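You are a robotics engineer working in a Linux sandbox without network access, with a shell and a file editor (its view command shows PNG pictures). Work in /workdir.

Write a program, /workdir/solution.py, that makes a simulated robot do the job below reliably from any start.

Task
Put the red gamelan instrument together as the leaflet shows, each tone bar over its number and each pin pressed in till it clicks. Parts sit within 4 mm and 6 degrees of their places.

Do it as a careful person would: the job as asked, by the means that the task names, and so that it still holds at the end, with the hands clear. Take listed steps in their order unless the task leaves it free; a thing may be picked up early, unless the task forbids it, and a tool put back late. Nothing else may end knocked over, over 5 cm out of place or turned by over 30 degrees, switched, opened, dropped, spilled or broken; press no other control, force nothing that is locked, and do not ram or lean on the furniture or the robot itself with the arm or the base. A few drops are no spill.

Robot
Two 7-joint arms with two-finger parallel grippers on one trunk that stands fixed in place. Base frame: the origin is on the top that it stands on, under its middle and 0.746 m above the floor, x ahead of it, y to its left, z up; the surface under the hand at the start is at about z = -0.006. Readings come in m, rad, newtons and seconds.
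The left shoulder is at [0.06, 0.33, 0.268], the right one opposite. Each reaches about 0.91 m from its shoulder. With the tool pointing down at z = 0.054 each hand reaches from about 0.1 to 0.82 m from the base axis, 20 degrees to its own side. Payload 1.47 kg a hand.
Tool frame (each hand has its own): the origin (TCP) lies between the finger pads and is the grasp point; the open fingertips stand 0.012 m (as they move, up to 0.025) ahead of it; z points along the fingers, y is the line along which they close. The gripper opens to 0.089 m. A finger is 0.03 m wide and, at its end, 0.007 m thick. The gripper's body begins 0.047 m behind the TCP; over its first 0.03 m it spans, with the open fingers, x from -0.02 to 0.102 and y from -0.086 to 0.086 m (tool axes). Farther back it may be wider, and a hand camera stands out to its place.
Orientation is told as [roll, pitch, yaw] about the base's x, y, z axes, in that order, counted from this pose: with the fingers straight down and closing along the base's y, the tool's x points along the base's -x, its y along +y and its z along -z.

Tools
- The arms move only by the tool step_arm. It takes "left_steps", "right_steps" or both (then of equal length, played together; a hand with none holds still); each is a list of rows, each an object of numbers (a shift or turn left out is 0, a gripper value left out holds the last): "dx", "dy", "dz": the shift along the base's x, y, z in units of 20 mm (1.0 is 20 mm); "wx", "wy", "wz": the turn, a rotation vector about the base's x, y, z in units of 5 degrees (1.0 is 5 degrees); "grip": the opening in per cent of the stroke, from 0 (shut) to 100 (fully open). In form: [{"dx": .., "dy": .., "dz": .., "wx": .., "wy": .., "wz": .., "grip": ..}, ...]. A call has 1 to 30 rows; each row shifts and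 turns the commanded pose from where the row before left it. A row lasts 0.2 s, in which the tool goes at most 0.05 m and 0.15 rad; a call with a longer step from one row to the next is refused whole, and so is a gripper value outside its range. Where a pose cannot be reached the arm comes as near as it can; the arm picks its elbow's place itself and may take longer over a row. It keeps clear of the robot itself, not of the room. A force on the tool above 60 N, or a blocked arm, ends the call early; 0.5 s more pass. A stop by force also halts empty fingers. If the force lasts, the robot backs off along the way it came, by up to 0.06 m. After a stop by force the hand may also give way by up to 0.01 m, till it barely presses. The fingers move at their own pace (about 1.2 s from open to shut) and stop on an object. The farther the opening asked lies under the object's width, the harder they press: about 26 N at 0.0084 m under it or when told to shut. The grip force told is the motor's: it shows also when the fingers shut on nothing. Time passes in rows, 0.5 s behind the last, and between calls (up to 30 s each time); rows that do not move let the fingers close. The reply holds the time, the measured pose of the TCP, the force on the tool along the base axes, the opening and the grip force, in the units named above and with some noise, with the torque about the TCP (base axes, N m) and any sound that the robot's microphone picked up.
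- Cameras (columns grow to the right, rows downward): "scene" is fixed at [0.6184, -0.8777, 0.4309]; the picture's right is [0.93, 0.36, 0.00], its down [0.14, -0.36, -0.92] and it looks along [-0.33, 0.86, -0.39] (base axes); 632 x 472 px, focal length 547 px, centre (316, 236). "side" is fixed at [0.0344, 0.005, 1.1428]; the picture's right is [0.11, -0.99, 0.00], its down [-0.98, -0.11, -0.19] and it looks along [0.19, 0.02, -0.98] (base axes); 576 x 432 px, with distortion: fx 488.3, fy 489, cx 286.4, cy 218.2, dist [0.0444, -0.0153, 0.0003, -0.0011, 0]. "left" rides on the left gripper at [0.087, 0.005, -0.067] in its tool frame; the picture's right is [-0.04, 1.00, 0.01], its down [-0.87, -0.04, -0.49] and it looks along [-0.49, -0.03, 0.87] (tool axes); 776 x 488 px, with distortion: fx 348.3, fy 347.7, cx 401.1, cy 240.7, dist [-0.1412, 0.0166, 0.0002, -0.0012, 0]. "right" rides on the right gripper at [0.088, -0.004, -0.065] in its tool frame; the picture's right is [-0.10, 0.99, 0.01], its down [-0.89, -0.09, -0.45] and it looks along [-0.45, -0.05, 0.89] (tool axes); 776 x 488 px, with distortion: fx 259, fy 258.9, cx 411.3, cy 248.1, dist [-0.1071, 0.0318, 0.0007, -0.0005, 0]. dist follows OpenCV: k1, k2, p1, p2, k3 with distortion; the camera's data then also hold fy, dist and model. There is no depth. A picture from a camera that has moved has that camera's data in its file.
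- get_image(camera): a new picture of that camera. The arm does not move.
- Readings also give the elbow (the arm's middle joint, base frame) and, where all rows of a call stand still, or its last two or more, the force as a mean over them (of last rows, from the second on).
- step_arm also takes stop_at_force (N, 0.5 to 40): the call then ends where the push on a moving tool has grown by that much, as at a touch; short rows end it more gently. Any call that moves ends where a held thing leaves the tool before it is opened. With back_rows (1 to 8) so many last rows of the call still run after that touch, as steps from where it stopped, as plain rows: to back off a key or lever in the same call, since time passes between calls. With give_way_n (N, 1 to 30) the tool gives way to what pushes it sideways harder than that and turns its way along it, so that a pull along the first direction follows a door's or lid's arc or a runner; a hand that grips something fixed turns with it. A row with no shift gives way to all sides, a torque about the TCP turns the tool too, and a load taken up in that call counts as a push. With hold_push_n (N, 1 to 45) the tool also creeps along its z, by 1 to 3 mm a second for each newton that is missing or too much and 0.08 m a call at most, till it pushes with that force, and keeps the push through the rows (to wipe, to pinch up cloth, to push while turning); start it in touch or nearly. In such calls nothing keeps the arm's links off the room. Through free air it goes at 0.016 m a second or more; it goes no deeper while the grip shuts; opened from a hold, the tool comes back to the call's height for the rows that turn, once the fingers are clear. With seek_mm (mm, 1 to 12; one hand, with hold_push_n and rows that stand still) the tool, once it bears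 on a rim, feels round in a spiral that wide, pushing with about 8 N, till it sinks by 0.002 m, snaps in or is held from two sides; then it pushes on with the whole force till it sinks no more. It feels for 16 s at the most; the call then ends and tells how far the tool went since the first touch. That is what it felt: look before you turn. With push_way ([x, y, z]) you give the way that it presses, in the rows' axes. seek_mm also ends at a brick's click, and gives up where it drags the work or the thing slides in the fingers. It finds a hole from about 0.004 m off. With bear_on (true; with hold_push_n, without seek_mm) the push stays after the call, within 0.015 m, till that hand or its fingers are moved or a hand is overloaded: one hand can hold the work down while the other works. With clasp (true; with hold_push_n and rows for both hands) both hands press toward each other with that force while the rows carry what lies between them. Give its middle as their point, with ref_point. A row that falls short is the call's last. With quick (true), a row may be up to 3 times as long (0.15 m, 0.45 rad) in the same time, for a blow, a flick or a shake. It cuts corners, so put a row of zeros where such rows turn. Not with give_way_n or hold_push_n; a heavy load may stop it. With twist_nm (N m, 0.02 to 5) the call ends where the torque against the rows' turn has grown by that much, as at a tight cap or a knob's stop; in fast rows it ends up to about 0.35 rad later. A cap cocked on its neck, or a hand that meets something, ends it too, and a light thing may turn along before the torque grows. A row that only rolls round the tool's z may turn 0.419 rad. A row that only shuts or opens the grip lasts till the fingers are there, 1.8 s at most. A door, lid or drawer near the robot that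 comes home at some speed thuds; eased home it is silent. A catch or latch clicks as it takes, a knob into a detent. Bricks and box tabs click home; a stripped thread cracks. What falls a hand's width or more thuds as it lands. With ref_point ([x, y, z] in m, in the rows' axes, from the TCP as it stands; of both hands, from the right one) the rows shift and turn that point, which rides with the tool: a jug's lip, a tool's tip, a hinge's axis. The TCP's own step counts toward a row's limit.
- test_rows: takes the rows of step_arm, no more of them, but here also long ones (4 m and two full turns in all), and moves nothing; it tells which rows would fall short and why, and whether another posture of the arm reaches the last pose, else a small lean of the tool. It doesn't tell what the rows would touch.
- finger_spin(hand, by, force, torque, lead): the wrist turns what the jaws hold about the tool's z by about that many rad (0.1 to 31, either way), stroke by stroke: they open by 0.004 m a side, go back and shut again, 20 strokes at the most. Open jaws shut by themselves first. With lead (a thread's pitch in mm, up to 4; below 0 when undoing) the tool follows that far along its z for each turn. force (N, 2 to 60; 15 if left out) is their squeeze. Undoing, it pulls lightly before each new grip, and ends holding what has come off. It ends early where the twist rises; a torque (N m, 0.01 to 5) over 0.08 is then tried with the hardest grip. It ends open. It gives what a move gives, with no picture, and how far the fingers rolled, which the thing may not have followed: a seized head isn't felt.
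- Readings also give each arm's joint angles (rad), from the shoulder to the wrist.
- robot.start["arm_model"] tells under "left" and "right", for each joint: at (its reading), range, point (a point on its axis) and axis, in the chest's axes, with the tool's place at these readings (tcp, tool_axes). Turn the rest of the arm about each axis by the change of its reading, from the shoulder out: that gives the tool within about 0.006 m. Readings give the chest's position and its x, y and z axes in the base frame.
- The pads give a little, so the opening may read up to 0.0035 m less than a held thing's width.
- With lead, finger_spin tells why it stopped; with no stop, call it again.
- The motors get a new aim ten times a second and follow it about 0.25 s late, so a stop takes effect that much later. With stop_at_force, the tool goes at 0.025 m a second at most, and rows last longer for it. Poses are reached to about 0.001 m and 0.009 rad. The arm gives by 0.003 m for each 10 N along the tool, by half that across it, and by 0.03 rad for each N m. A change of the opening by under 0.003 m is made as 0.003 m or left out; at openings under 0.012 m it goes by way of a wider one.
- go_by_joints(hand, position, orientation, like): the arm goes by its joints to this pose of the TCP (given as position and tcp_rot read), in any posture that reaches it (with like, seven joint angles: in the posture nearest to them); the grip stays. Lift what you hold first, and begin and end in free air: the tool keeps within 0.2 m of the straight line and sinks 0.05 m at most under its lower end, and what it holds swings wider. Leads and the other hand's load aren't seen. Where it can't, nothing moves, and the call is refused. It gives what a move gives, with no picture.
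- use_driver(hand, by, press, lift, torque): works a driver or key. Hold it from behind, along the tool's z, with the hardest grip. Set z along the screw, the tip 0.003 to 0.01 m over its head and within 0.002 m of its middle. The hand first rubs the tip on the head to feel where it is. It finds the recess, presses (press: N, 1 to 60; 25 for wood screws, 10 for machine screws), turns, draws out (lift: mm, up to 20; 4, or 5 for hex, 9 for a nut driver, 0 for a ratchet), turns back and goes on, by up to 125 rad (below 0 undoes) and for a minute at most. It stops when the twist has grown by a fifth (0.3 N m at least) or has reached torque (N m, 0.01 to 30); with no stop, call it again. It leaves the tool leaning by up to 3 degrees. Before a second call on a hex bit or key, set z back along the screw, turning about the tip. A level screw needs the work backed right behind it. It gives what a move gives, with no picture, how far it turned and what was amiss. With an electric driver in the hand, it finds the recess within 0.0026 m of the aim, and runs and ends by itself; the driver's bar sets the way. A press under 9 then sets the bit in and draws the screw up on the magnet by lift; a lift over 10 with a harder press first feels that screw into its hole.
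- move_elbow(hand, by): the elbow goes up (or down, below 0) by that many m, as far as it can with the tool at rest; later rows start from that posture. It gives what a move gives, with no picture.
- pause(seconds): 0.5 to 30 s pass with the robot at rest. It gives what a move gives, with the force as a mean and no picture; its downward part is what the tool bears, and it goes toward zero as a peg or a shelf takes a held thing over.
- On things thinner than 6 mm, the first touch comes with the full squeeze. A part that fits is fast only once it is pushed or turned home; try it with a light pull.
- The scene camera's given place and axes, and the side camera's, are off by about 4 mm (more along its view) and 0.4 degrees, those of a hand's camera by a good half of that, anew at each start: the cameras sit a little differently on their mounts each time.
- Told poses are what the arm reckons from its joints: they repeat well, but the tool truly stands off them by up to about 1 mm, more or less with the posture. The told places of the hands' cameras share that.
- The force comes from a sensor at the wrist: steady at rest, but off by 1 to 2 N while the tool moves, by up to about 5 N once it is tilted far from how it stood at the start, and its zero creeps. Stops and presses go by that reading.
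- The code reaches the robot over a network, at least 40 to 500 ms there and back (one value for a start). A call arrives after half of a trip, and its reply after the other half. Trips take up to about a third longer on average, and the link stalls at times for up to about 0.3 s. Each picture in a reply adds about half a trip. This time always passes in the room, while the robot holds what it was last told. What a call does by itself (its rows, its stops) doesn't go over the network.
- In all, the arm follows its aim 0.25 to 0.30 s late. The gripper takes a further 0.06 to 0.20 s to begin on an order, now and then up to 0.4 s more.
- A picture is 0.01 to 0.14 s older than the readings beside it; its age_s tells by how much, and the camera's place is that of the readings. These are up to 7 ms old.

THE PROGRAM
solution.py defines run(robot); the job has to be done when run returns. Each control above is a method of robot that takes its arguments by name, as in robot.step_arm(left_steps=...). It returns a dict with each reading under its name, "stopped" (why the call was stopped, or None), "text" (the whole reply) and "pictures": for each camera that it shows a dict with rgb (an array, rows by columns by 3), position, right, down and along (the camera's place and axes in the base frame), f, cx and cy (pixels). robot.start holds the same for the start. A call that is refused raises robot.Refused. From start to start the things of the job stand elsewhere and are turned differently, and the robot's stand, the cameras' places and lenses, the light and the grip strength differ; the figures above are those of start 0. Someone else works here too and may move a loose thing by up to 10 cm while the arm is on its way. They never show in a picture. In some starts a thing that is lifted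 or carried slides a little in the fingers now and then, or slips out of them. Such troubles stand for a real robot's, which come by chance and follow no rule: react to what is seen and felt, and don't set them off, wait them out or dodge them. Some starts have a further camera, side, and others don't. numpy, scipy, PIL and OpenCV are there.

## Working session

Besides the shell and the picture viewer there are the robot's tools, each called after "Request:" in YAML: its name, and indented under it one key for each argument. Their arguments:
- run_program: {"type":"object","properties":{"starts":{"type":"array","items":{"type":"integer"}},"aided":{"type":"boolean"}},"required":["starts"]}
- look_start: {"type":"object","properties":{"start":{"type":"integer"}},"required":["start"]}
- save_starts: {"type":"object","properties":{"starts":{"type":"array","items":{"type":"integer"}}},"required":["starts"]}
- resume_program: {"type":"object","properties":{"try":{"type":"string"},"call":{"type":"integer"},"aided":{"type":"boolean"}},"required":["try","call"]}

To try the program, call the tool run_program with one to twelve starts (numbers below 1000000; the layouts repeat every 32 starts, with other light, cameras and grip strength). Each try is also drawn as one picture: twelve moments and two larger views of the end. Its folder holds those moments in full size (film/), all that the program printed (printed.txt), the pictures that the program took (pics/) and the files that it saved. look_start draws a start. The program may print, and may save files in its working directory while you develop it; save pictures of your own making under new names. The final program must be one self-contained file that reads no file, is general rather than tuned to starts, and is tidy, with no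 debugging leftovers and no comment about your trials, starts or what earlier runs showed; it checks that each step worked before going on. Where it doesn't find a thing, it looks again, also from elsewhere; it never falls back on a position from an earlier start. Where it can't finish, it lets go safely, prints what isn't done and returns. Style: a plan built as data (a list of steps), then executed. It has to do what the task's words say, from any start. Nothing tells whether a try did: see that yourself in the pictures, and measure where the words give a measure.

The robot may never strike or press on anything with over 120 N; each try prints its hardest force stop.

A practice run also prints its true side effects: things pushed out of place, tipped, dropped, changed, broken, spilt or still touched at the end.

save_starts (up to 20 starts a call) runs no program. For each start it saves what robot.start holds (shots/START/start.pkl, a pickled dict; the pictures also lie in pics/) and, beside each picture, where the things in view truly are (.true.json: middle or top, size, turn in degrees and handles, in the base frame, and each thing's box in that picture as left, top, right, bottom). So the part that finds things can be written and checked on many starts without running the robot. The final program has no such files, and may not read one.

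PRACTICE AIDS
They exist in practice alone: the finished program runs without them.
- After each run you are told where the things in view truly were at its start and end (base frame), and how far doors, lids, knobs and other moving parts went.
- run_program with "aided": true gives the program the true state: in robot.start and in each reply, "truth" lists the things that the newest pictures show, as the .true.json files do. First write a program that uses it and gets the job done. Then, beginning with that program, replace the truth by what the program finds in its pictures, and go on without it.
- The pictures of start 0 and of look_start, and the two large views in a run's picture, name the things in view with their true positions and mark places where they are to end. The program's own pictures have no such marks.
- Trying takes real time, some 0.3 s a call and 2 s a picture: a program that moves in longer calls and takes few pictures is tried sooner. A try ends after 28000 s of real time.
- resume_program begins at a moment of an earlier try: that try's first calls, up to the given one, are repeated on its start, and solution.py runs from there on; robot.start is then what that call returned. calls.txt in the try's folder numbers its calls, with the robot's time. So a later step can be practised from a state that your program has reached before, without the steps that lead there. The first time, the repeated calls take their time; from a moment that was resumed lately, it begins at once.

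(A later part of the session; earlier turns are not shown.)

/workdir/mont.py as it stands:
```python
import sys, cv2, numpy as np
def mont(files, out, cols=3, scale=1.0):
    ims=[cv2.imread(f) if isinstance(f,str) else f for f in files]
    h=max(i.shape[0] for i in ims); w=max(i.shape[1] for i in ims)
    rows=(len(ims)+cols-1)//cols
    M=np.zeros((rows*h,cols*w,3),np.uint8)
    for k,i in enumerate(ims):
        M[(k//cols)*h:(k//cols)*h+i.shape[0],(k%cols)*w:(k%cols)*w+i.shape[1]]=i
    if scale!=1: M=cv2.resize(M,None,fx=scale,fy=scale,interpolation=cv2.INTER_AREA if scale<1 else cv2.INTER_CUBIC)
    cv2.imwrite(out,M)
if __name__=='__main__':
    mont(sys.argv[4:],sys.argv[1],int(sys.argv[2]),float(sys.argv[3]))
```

Request:
run_program:
  starts: [161,162,164,166,168,172,173,179]

```text
start 161: the program ran to its end; ended at 1147 s after 644 calls; force stops 0; side effects: none; picture: runs/039_start161/film.png
truly, at the start (base frame, m): saron trough middle [0.292, 0.181, 0.032], turned -92.0 degrees; tone bar middle [0.099, 0.526, 0.017], turned -176.0 degrees; tone bar middle [0.247, 0.528, 0.017], turned -4.0 degrees; tone bar middle [0.333, -0.246, 0.017], turned -7.0 degrees; tone bar middle [0.389, -0.262, 0.017], turned -13.0 degrees; tone bar middle [0.332, 0.51, 0.017], turned -11.0 degrees; tone bar middle [0.175, 0.533, 0.017], turned -4.0 degrees; tone bar middle [0.266, -0.246, 0.017], turned 158.0 degrees; end scroll middle [0.496, 0.338, 0.046], turned -114.0 degrees; end scroll middle [0.592, -0.174, 0.013], turned 73.0 degrees; wooden mallet middle [0.505, -0.192, 0.022], turned -88.0 degrees; bar pin middle [0.438, 0.486, 0.001], turned 105.0 degrees; bar pin middle [0.45, 0.124, 0.002], turned -104.0 degrees; bar pin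 middle [0.586, 0.443, 0.002], turned -157.0 degrees; bar pin middle [0.492, 0.506, 0.002], turned -81.0 degrees; bar pin middle [0.549, 0.041, 0.002], turned -81.0 degrees
truly, at the end (base frame, m): saron trough middle [0.292, 0.181, 0.032], turned -92.0 degrees; tone bar middle [0.321, 0.347, 0.055], turned -91.0 degrees; tone bar middle [0.32, 0.291, 0.055], turned -92.0 degrees; tone bar middle [0.318, 0.236, 0.055], turned -91.0 degrees; tone bar middle [0.316, 0.181, 0.055], turned -91.0 degrees; tone bar middle [0.315, 0.125, 0.055], turned -92.0 degrees; tone bar middle [0.314, 0.069, 0.055], turned -92.0 degrees; tone bar middle [0.311, 0.013, 0.055], turned -92.0 degrees; end scroll middle [0.31, -0.045, 0.072], turned -91.0 degrees; end scroll middle [0.321, 0.406, 0.072], turned 89.0 degrees; wooden mallet middle [0.212, 0.191, 0.028], turned -92.0 degrees; bar pin middle [0.274, 0.182, 0.052], turned 98.0 degrees; bar pin middle [0.278, 0.07, 0.052], turned 87.0 degrees; bar pin middle [0.27, 0.293, 0.052], turned -108.0 degrees; bar pin middle [0.272, 0.237, 0.052], turned 95.0 degrees; bar pin middle [0.268, 0.348, 0.052], turned 86.0 degrees
The instrument is complete.

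start 162: the program ran to its end; ended at 1887 s after 935 calls; force stops 0; side effects: none; picture: runs/039_start162/film.png
truly, at the start (base frame, m): saron trough middle [0.288, -0.2, 0.033], turned -90.0 degrees; tone bar middle [0.29, -0.572, 0.018], turned 173.0 degrees; tone bar middle [0.36, 0.205, 0.017], turned -2.0 degrees; tone bar middle [0.142, 0.169, 0.017], turned -174.0 degrees; tone bar middle [0.271, 0.205, 0.017], turned 17.0 degrees; tone bar middle [0.367, -0.591, 0.018], turned -2.0 degrees; tone bar middle [0.213, 0.192, 0.017], turned -169.0 degrees; tone bar middle [0.222, -0.561, 0.018], turned 158.0 degrees; end scroll middle [0.537, 0.119, 0.014], turned -29.0 degrees; end scroll middle [0.578, -0.488, 0.014], turned -79.0 degrees; wooden mallet middle [0.45, -0.589, 0.023], turned -98.0 degrees; bar pin middle [0.504, -0.163, 0.001], turned -173.0 degrees; bar pin middle [0.503, -0.226, 0.001], turned 82.0 degrees; bar pin middle [0.515, -0.07, 0.001], turned 104.0 degrees; bar pin middle [0.413, -0.074, 0.001], turned 140.0 degrees; bar pin middle [0.457, -0.34, 0.001], turned 14.0 degrees
truly, at the end (base frame, m): saron trough middle [0.288, -0.2, 0.033], turned -90.0 degrees; tone bar middle [0.313, -0.026, 0.057], turned -90.0 degrees; tone bar middle [0.312, -0.085, 0.057], turned -89.0 degrees; tone bar middle [0.314, -0.141, 0.057], turned -90.0 degrees; tone bar middle [0.314, -0.2, 0.057], turned -90.0 degrees; tone bar middle [0.314, -0.258, 0.057], turned -90.0 degrees; tone bar middle [0.314, -0.315, 0.057], turned -90.0 degrees; tone bar middle [0.314, -0.373, 0.057], turned -90.0 degrees; end scroll middle [0.314, -0.435, 0.075], turned -90.0 degrees; end scroll middle [0.312, 0.035, 0.075],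 turned 90.0 degrees; wooden mallet middle [0.206, -0.192, 0.029], turned -90.0 degrees; bar pin middle [0.258, -0.026, 0.054], turned 105.0 degrees; bar pin middle [0.28, -0.373, 0.054], turned 80.0 degrees; bar pin middle [0.262, -0.084, 0.054], turned -91.0 degrees; bar pin middle [0.269, -0.2, 0.053], turned 12.0 degrees; bar pin middle [0.277, -0.316, 0.054], turned 84.0 degrees
Trying to press in the pin of tone bar 1: the pin is no longer where it was
Trying to fit the left scroll: the right hand did not get hold of the scroll
The instrument is complete.

start 164: the program ran to its end; ended at 1725 s after 795 calls; force stops 0; side effects: none; picture: runs/039_start164/film.png
truly, at the start (base frame, m): saron trough middle [0.31, 0.05, 0.038], turned -88.0 degrees; tone bar middle [0.349, 0.467, 0.022], turned -8.0 degrees; tone bar middle [0.283, -0.361, 0.022], turned 154.0 degrees; tone bar middle [0.281, 0.483, 0.022], turned -177.0 degrees; tone bar middle [0.202, 0.471, 0.022], turned -169.0 degrees; tone bar middle [0.413, 0.465, 0.022], turned -2.0 degrees; tone bar middle [0.353, -0.377, 0.022], turned 151.0 degrees; tone bar middle [0.226, -0.333, 0.022], turned 163.0 degrees; end scroll middle [0.458, 0.238, 0.053], turned -90.0 degrees; end scroll middle [0.683, -0.296, 0.019], turned -156.0 degrees; wooden mallet middle [0.497, -0.321, 0.028], turned -91.0 degrees; bar pin middle [0.548, 0.344, 0.006], turned -3.0 degrees; bar pin middle [0.522, 0.193, 0.006], turned 138.0 degrees; bar pin middle [0.482, -0.085, 0.006], turned -176.0 degrees; bar pin middle [0.439, 0.041, 0.006], turned -85.0 degrees; bar pin middle [0.559, -0.226, 0.006], turned 149.0 degrees
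truly, at the end (base frame, m): saron trough middle [0.31, 0.05, 0.038], turned -88.0 degrees; tone bar middle [0.331, 0.228, 0.062], turned -89.0 degrees; tone bar middle [0.333, 0.168, 0.062], turned -88.0 degrees; tone bar middle [0.334, 0.109, 0.062], turned -89.0 degrees; tone bar middle [0.335, 0.05, 0.062], turned -89.0 degrees; tone bar middle [0.337, -0.009, 0.062], turned -88.0 degrees; tone bar middle [0.339, -0.068, 0.062], turned -88.0 degrees; tone bar middle [0.34, -0.127, 0.062], turned -89.0 degrees; end scroll middle [0.342, -0.189, 0.081], turned -89.0 degrees; end scroll middle [0.329, 0.29, 0.081], turned 92.0 degrees; wooden mallet middle [0.225, 0.056, 0.034], turned -88.0 degrees; bar pin middle [0.286, 0.108, 0.059], turned -77.0 degrees; bar pin middle [0.296, -0.01, 0.059], turned 58.0 degrees; bar pin middle [0.281, 0.167, 0.059], turned -99.0 degrees; bar pin middle [0.306, -0.127, 0.06], turned 77.0 degrees; bar pin middle [0.276, 0.226, 0.059], turned 93.0 degrees
Trying to press in the pin of tone bar 4: the pin is no longer where it was
The instrument is complete.

start 166: the program ran to its end; ended at 1456 s after 812 calls; force stops 1, the hardest at 60 N; side effects: none; picture: runs/039_start166/film.png
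truly, at the start (base frame, m): saron trough middle [0.26, 0.168, 0.029], turned -84.0 degrees; tone bar middle [0.298, -0.204, 0.018], turned 166.0 degrees; tone bar middle [0.33, 0.518, 0.019], turned 1.0 degrees; tone bar middle [0.201, 0.505, 0.019], turned 3.0 degrees; tone bar middle [0.366, -0.228, 0.018], turned 157.0 degrees; tone bar middle [0.225, -0.166, 0.018], turned 163.0 degrees; tone bar middle [0.394, 0.552, 0.019], turned 178.0 degrees; tone bar middle [0.258, 0.524, 0.019], turned 4.0 degrees; end scroll middle [0.538, 0.457, 0.012], turned 23.0 degrees; end scroll middle [0.622, -0.227, 0.012], turned 85.0 degrees; wooden mallet middle [0.454, -0.173, 0.02], turned -85.0 degrees; bar pin middle [0.51, 0.093, 0.0], turned 15.0 degrees; bar pin middle [0.407, 0.174, 0.0], turned 165.0 degrees; bar pin middle [0.515, -0.026, 0.0], turned -7.0 degrees; bar pin middle [0.526, -0.175, 0.0], turned 146.0 degrees; bar pin middle [0.409, 0.307, 0.0], turned 124.0 degrees
truly, at the end (base frame, m): saron trough middle [0.26, 0.168, 0.029], turned -84.0 degrees; tone bar middle [0.265, 0.33, 0.052], turned -83.0 degrees; tone bar middle [0.272, 0.277, 0.052], turned -83.0 degrees; tone bar middle [0.278, 0.224, 0.052], turned -84.0 degrees; tone bar middle [0.283, 0.171, 0.052], turned -83.0 degrees; tone bar middle [0.29, 0.117, 0.052], turned -83.0 degrees; tone bar middle [0.295, 0.063, 0.052], turned -84.0 degrees; tone bar middle [0.301, 0.009, 0.052], turned -84.0 degrees; end scroll middle [0.308, -0.046, 0.068], turned -84.0 degrees; end scroll middle [0.259, 0.387, 0.068], turned 96.0 degrees; wooden mallet middle [0.183, 0.166, 0.026], turned -84.0 degrees; bar pin middle [0.225, 0.272, 0.049], turned -143.0 degrees; bar pin middle [0.252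, 0.113, 0.049], turned -116.0 degrees; bar pin middle [0.215, 0.325, 0.049], turned -2.0 degrees; bar pin middle [0.261, 0.06, 0.049], turned 171.0 degrees; bar pin middle [0.243, 0.166, 0.049], turned 97.0 degrees
Trying to press in the pin of tone bar 1: the fingers did not get hold of the pin
Trying to press in the pin of tone bar 4: the fingers did not get hold of the pin
Trying to fit the left scroll: the scroll does not go in
The instrument is complete.

start 168: the program ran to its end; ended at 1576 s after 817 calls; force stops 0; side effects: none; picture: runs/039_start168/film.png
truly, at the start (base frame, m): saron trough middle [0.329, 0.078, 0.035], turned -91.0 degrees; tone bar middle [0.351, -0.292, 0.021], turned 10.0 degrees; tone bar middle [0.279, -0.327, 0.021], turned -159.0 degrees; tone bar middle [0.382, 0.422, 0.022], turned 175.0 degrees; tone bar middle [0.227, 0.433, 0.022], turned 163.0 degrees; tone bar middle [0.455, 0.399, 0.022], turned 172.0 degrees; tone bar middle [0.311, 0.412, 0.022], turned -180.0 degrees; tone bar middle [0.208, -0.343, 0.021], turned -134.0 degrees; end scroll middle [0.565, 0.45, 0.017], turned 172.0 degrees; end scroll middle [0.603, -0.226, 0.017], turned 56.0 degrees; wooden mallet middle [0.432, -0.347, 0.025], turned -87.0 degrees; bar pin middle [0.522, 0.111, 0.005], turned -6.0 degrees; bar pin middle [0.559, 0.278, 0.005], turned 53.0 degrees; bar pin middle [0.606, 0.343, 0.005], turned -128.0 degrees; bar pin middle [0.54, 0.021, 0.005], turned -149.0 degrees; bar pin middle [0.135, -0.049, 0.005], turned -138.0 degrees
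truly, at the end (base frame, m): saron trough middle [0.33, 0.078, 0.035], turned -91.0 degrees; tone bar middle [0.357, 0.243, 0.058], turned -91.0 degrees; tone bar middle [0.357, 0.186, 0.058], turned -92.0 degrees; tone bar middle [0.355, 0.132, 0.058], turned -92.0 degrees; tone bar middle [0.354, 0.077, 0.058], turned -91.0 degrees; tone bar middle [0.352, 0.022, 0.058], turned -91.0 degrees; tone bar middle [0.351, -0.032, 0.058], turned -91.0 degrees; tone bar middle [0.348, -0.086, 0.058], turned -92.0 degrees; end scroll middle [0.348, -0.145, 0.074], turned -91.0 degrees; end scroll middle [0.359, 0.299, 0.074], turned 88.0 degrees; wooden mallet middle [0.252, 0.087, 0.031], turned -91.0 degrees; bar pin middle [0.318, -0.086, 0.055], turned 99.0 degrees; bar pin middle [0.312, 0.078, 0.055], turned 95.0 degrees; bar pin middle [0.308, 0.188, 0.055], turned -79.0 degrees; bar pin middle [0.31, 0.133, 0.055], turned -78.0 degrees; bar pin middle [0.306, 0.243, 0.055], turned -99.0 degrees
Trying to press in the pin of tone bar 3: the fingers did not get hold of the pin
Trying to press in the pin of tone bar 6: the fingers did not get hold of the pin
The instrument is complete.

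start 172: the program ran to its end; ended at 1686 s after 833 calls; force stops 0; side effects: none; picture: runs/039_start172/film.png
truly, at the start (base frame, m): saron trough middle [0.269, 0.181, 0.035], turned -87.0 degrees; tone bar middle [0.199, 0.564, 0.022], turned -21.0 degrees; tone bar middle [0.148, 0.586, 0.022], turned 154.0 degrees; tone bar middle [0.278, -0.207, 0.024], turned 178.0 degrees; tone bar middle [0.296, 0.562, 0.022], turned -6.0 degrees; tone bar middle [0.365, -0.202, 0.024], turned -3.0 degrees; tone bar middle [0.397, 0.562, 0.022], turned -33.0 degrees; tone bar middle [0.225, -0.209, 0.024], turned -5.0 degrees; end scroll middle [0.573, 0.498, 0.018], turned -35.0 degrees; end scroll middle [0.567, -0.118, 0.018], turned 114.0 degrees; wooden mallet middle [0.118, -0.111, 0.011], turned -75.0 degrees; bar pin middle [0.486, 0.362, 0.006], turned 27.0 degrees; bar pin middle [0.494, 0.145, 0.006], turned 65.0 degrees; bar pin middle [0.397, 0.05, 0.006], turned 93.0 degrees; bar pin middle [0.396, 0.163, 0.006], turned -92.0 degrees; bar pin middle [0.348, 0.472, 0.006], turned -6.0 degrees
truly, at the end (base frame, m): saron trough middle [0.269, 0.181, 0.035], turned -87.0 degrees; tone bar middle [0.284, 0.344, 0.058], turned -87.0 degrees; tone bar middle [0.286, 0.291, 0.058], turned -87.0 degrees; tone bar middle [0.289, 0.238, 0.058], turned -87.0 degrees; tone bar middle [0.293, 0.182, 0.058], turned -87.0 degrees; tone bar middle [0.295, 0.13, 0.058], turned -87.0 degrees; tone bar middle [0.299, 0.074, 0.058], turned -86.0 degrees; tone bar middle [0.301, 0.02, 0.058], turned -87.0 degrees; end scroll middle [0.305, -0.036, 0.074], turned -87.0 degrees; end scroll middle [0.28, 0.402, 0.074], turned 93.0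 degrees; wooden mallet middle [0.192, 0.186, 0.032], turned -87.0 degrees; bar pin middle [0.24, 0.288, 0.055], turned 135.0 degrees; bar pin middle [0.233, 0.341, 0.055], turned -7.0 degrees; bar pin middle [0.258, 0.127, 0.055], turned -81.0 degrees; bar pin middle [0.265, 0.073, 0.055], turned 104.0 degrees; bar pin middle [0.246, 0.234, 0.055], turned 99.0 degrees
Trying to press in the pin of tone bar 1: the fingers did not get hold of the pin
The instrument is complete.

start 173: the program ran to its end; ended at 1600 s after 830 calls; force stops 0; side effects: none; picture: runs/039_start173/film.png
truly, at the start (base frame, m): saron trough middle [0.287, -0.201, 0.032], turned -95.0 degrees; tone bar middle [0.191, -0.604, 0.017], turned -155.0 degrees; tone bar middle [0.389, 0.182, 0.018], turned 3.0 degrees; tone bar middle [0.451, 0.192, 0.018], turned 5.0 degrees; tone bar middle [0.303, 0.18, 0.018], turned -172.0 degrees; tone bar middle [0.263, -0.556, 0.017], turned -164.0 degrees; tone bar middle [0.236, 0.184, 0.018], turned 15.0 degrees; tone bar middle [0.142, -0.635, 0.017], turned -151.0 degrees; end scroll middle [0.59, 0.114, 0.013], turned 107.0 degrees; end scroll middle [0.44, -0.416, 0.046], turned 96.0 degrees; wooden mallet middle [0.514, -0.565, 0.022], turned -95.0 degrees; bar pin middle [0.497, -0.283, 0.001], turned -34.0 degrees; bar pin middle [0.378, 0.07, 0.001], turned 143.0 degrees; bar pin middle [0.416, -0.134, 0.001], turned -106.0 degrees; bar pin middle [0.088, -0.227, 0.001], turned -125.0 degrees; bar pin middle [0.428, -0.034, 0.002], turned 51.0 degrees
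truly, at the end (base frame, m): saron trough middle [0.287, -0.201, 0.032], turned -95.0 degrees; tone bar middle [0.325, -0.033, 0.055], turned -95.0 degrees; tone bar middle [0.321, -0.089, 0.055], turned -95.0 degrees; tone bar middle [0.316, -0.147, 0.055], turned -95.0 degrees; tone bar middle [0.312, -0.203, 0.055], turned -95.0 degrees; tone bar middle [0.308, -0.26, 0.055], turned -95.0 degrees; tone bar middle [0.303, -0.317, 0.055], turned -95.0 degrees; tone bar middle [0.298, -0.374, 0.055], turned -94.0 degrees; end scroll middle [0.293, -0.434, 0.073], turned -95.0 degrees; end scroll middle [0.331, 0.028, 0.073], turned 85.0 degrees; wooden mallet middle [0.206, -0.187, 0.028], turned -95.0 degrees; bar pin middle [0.273, -0.028, 0.053], turned 78.0 degrees; bar pin middle [0.269, -0.199, 0.052], turned 82.0 degrees; bar pin middle [0.268, -0.256, 0.052], turned -101.0 degrees; bar pin middle [0.27, -0.142, 0.052], turned -61.0 degrees; bar pin middle [0.266, -0.314, 0.052], turned 117.0 degrees
Trying to press in the pin of tone bar 5: the fingers did not get hold of the pin
Trying to press in the pin of tone bar 7: the fingers did not get hold of the pin
The instrument is complete.

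start 179: the program ran to its end; ended at 2235 s after 960 calls; force stops 0; side effects: none; picture: runs/039_start179/film.png
truly, at the start (base frame, m): saron trough middle [0.241, -0.234, 0.027], turned -92.0 degrees; tone bar middle [0.057, -0.588, 0.014], turned -36.0 degrees; tone bar middle [0.155, 0.213, 0.015], turned 171.0 degrees; tone bar middle [0.204, -0.628, 0.014], turned 172.0 degrees; tone bar middle [0.219, 0.179, 0.015], turned -16.0 degrees; tone bar middle [0.129, -0.621, 0.014], turned -16.0 degrees; tone bar middle [0.308, 0.155, 0.015], turned 172.0 degrees; tone bar middle [-0.017, -0.58, 0.014], turned 141.0 degrees; end scroll middle [0.533, 0.05, 0.009], turned -24.0 degrees; end scroll middle [0.396, -0.436, 0.041], turned 110.0 degrees; wooden mallet middle [0.465, -0.629, 0.003], turned -85.0 degrees; bar pin middle [0.371, -0.126, -0.002], turned -3.0 degrees; bar pin middle [0.444, 0.193, -0.002], turned 39.0 degrees; bar pin middle [0.448, -0.186, -0.002], turned 87.0 degrees; bar pin middle [0.316, -0.509, -0.002], turned -33.0 degrees; bar pin middle [0.371, -0.239, -0.002], turned 31.0 degrees
truly, at the end (base frame, m): saron trough middle [0.238, -0.232, 0.027], turned -93.0 degrees; tone bar middle [0.269, -0.07, 0.05], turned -93.0 degrees; tone bar middle [0.266, -0.124, 0.05], turned -93.0 degrees; tone bar middle [0.264, -0.177, 0.05], turned -93.0 degrees; tone bar middle [0.262, -0.233, 0.05], turned -92.0 degrees; tone bar middle [0.259, -0.286, 0.05], turned -93.0 degrees; tone bar middle [0.256, -0.341, 0.05], turned -93.0 degrees; tone bar middle [0.255, -0.395, 0.05], turned -93.0 degrees; end scroll middle [0.272, -0.013, 0.066], turned 87.0 degrees; end scroll middle [0.252, -0.452, 0.066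], turned -93.0 degrees; wooden mallet middle [0.161, -0.222, 0.023], turned -92.0 degrees; bar pin middle [0.223, -0.339, 0.047], turned 165.0 degrees; bar pin middle [0.22, -0.177, 0.047], turned 106.0 degrees; bar pin middle [0.222, -0.285, 0.047], turned -53.0 degrees; bar pin middle [0.22, -0.122, 0.047], turned 78.0 degrees; bar pin middle [0.221, -0.231, 0.048], turned -82.0 degrees
Trying to lay tone bar 4 over its number: the tone bar 4 slipped
Trying to press in the pin of tone bar 2: the fingers did not get hold of the pin
Trying to press in the pin of tone bar 5: the pin slipped
Trying to press in the pin of tone bar 6: the pin slipped
Trying to fit the right scroll: the scroll does not go in
The instrument is complete.
```

View /workdir/runs/039_start166/film.png

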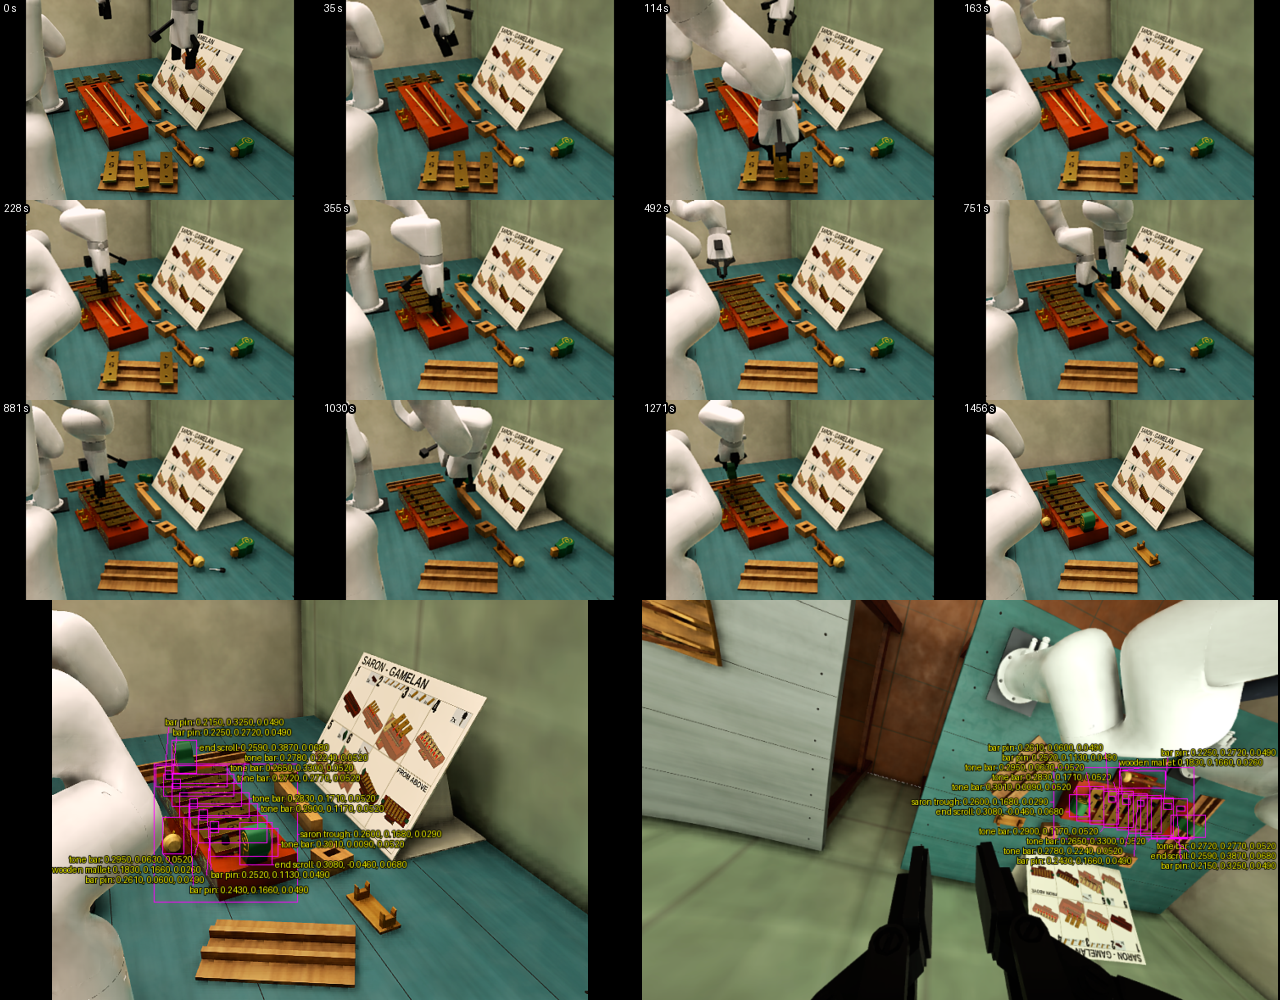

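```bash
cd /workdir; ls runs/039_start166 runs/039_start166/film; ls runs/039_start166/pics | wc -l; ls runs/039_start166/pics | tail -70 | grep png | tr '\n' ' '; tail -5 runs/039_start166/calls.txt; grep -v "step_arm$\|go_by_joints$\|get_image$" runs/039_start166/calls.txt | head
```

```text
runs/039_start166:
calls.txt
film
film.png
pics
printed.txt
solution.py

runs/039_start166/film:
00_0s.png
01_35s.png
02_114s.png
03_163s.png
04_228s.png
05_355s.png
06_492s.png
07_751s.png
08_881s.png
09_1030s.png
10_1271s.png
11_1456s.png
332
742_left.png 744_left.png 747_right.png 749_right.png 751_right.png 758_left.png 766_left.png 774_left.png 776_left.png 778_left.png 780_left.png 782_left.png 784_left.png 788_left.png 806_right.png 814_right.png 816_right.png 818_right.png 820_right.png 822_right.png 824_right.png 828_right.png 836_right.png 846_left.png 848_left.png 850_left.png 852_left.png 854_left.png 856_left.png 859_left.png 861_left.png 863_left.png 865_left.png 867_left.png 869_left.png 808 1450.3 s get_image
809 1451.8 s step_arm
810 1452.0 s get_image
811 1455.2 s go_by_joints
812 1456.4 s go_by_joints
```

```bash
cd /workdir && for r in 166 179; do ls runs/039_start$r/pics | grep png | sort -n | tail -75 | tr '\n' ' '; echo; echo; done
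```

```text
438_left.png 440_left.png 442_left.png 446_left.png 466_right.png 489_left.png 491_left.png 493_left.png 497_left.png 515_right.png 536_right.png 538_right.png 540_right.png 542_right.png 544_right.png 546_right.png 550_right.png 570_left.png 590_left.png 592_left.png 594_left.png 601_right.png 620_left.png 642_right.png 644_right.png 647_right.png 651_right.png 669_left.png 674_left.png 679_left.png 685_left.png 690_left.png 695_left.png 700_left.png 705_left.png 710_left.png 715_left.png 722_left.png 726_left.png 740_left.png 742_left.png 744_left.png 747_right.png 749_right.png 751_right.png 758_left.png 766_left.png 774_left.png 776_left.png 778_left.png 780_left.png 782_left.png 784_left.png 788_left.png 806_right.png 814_right.png 816_right.png 818_right.png 820_right.png 822_right.png 824_right.png 828_right.png 836_right.png 846_left.png 848_left.png 850_left.png 852_left.png 854_left.png 856_left.png 859_left.png 861_left.png 863_left.png 865_left.png 867_left.png 869_left.png 

648_left.png 660_left.png 662_left.png 664_left.png 669_left.png 676_left.png 678_left.png 680_left.png 684_left.png 700_right.png 716_right.png 718_right.png 720_right.png 725_left.png 737_left.png 739_left.png 742_left.png 747_left.png 764_right.png 781_left.png 783_left.png 785_left.png 789_left.png 805_right.png 813_right.png 815_right.png 817_right.png 820_right.png 822_right.png 824_right.png 828_right.png 835_right.png 840_right.png 845_right.png 852_right.png 857_right.png 862_right.png 868_right.png 873_right.png 878_right.png 883_right.png 888_right.png 893_right.png 908_right.png 910_right.png 912_right.png 914_left.png 916_left.png 918_left.png 925_right.png 932_right.png 940_right.png 942_right.png 944_right.png 946_right.png 948_right.png 950_right.png 954_right.png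 970_left.png 972_left.png 974_left.png 979_left.png 987_left.png 996_right.png 998_right.png 1000_right.png 1002_right.png 1004_right.png 1006_right.png 1009_right.png 1011_right.png 1013_right.png 1018_left.png 1020_left.png 1022_left.png 
```

```bash
cd /workdir && cat > /tmp/a.py <<'E'
import cv2
from mont import mont
L=[('166',n) for n in '651_right 669_left 674_left 695_left 726_left 742_left 758_left 766_left 806_right'.split()]+[('179',n) for n in '822_right 828_right 835_right 852_right 893_right 910_right 925_right 932_right 805_right'.split()]
ims=[]
for r,n in L:
    im=cv2.imread(f'runs/039_start{r}/pics/{n}.png'); h,w=im.shape[:2]; im=cv2.resize(im[h//5:,w//4:-w//4],(330,330),interpolation=cv2.INTER_AREA); cv2.putText(im,r+' '+n,(4,14),0,0.5,(0,255,255)); ims.append(im)
mont(ims,'v/a.png',6)
E
./py /tmp/a.py
```

```text
(no output)
```

View /workdir/v/a.png

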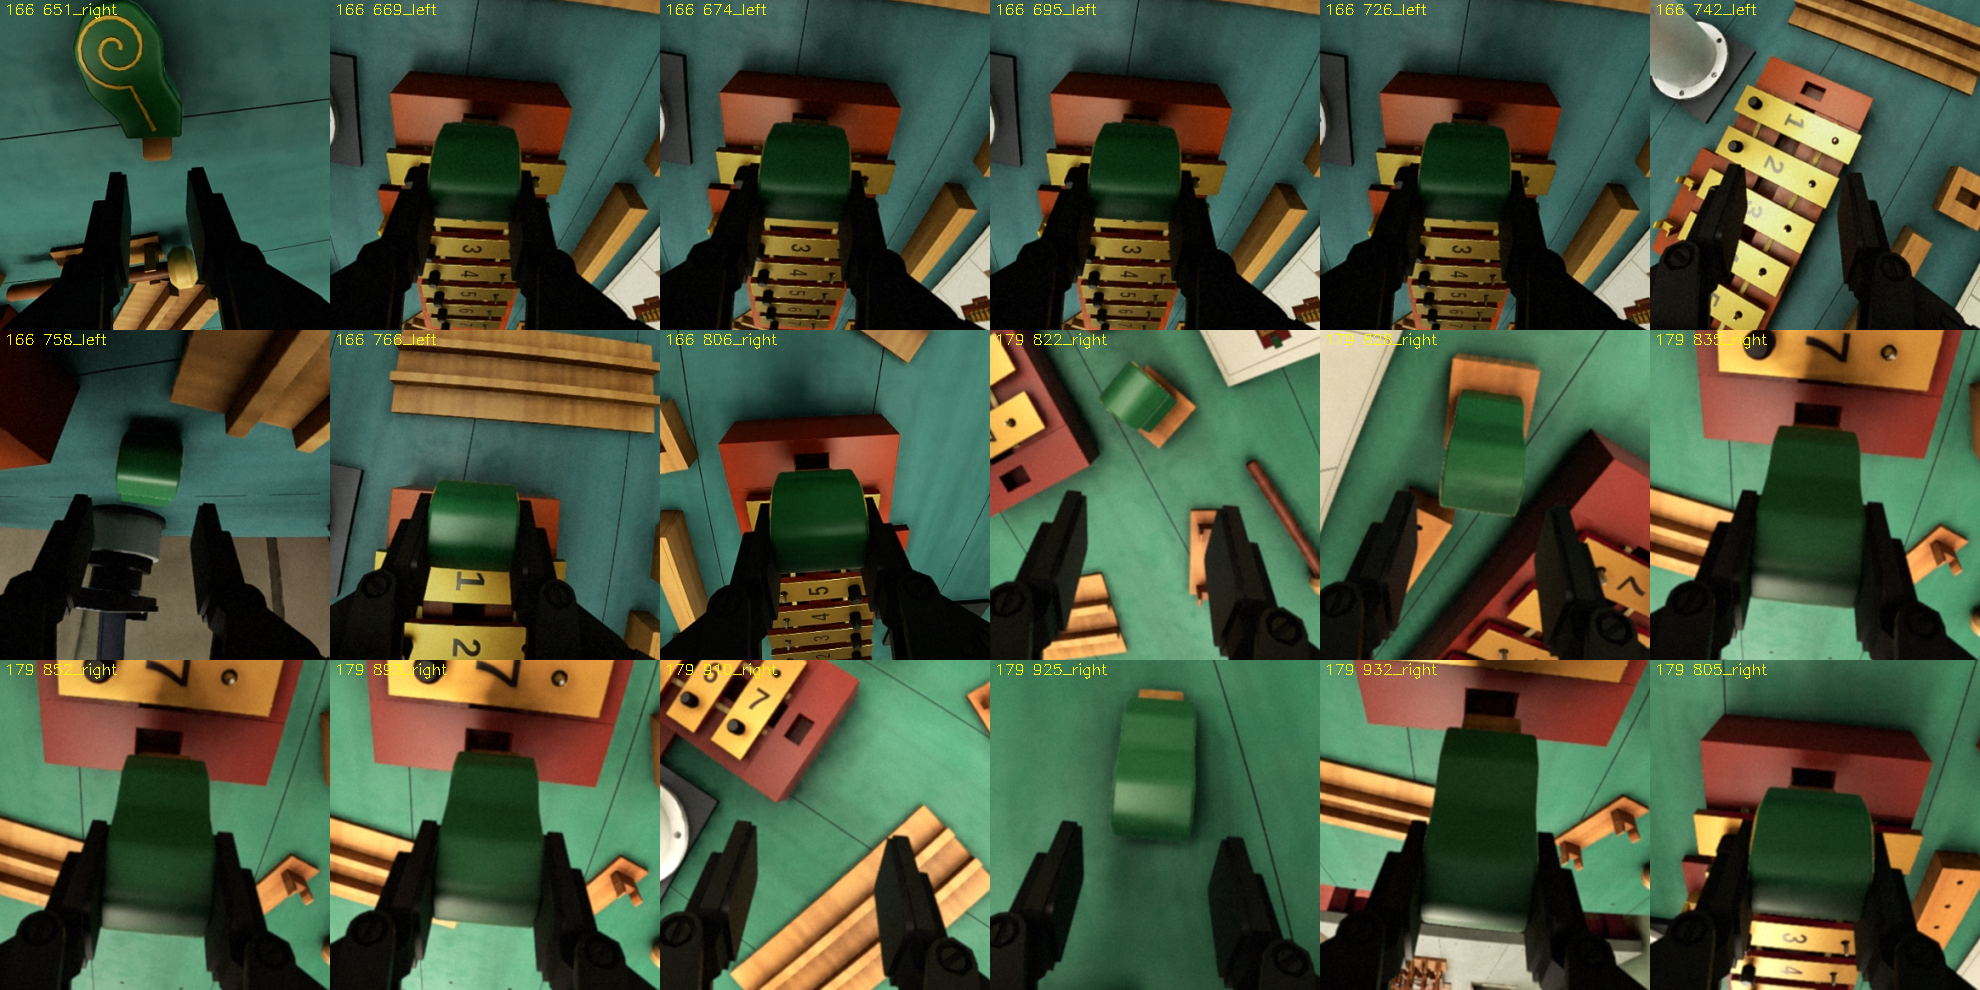

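```bash
cd /workdir && cmp solution.py final_v1.py && echo same && wc -l solution.py && ls | head -50
```

```text
same
2108 solution.py
build.py
cam.py
data.py
dev.py
ed.py
evl
exp
final_v1.py
lg
mont.py
pics
py
runs
shots
solution.py
src
start0
tap.py
tru.py
v
```

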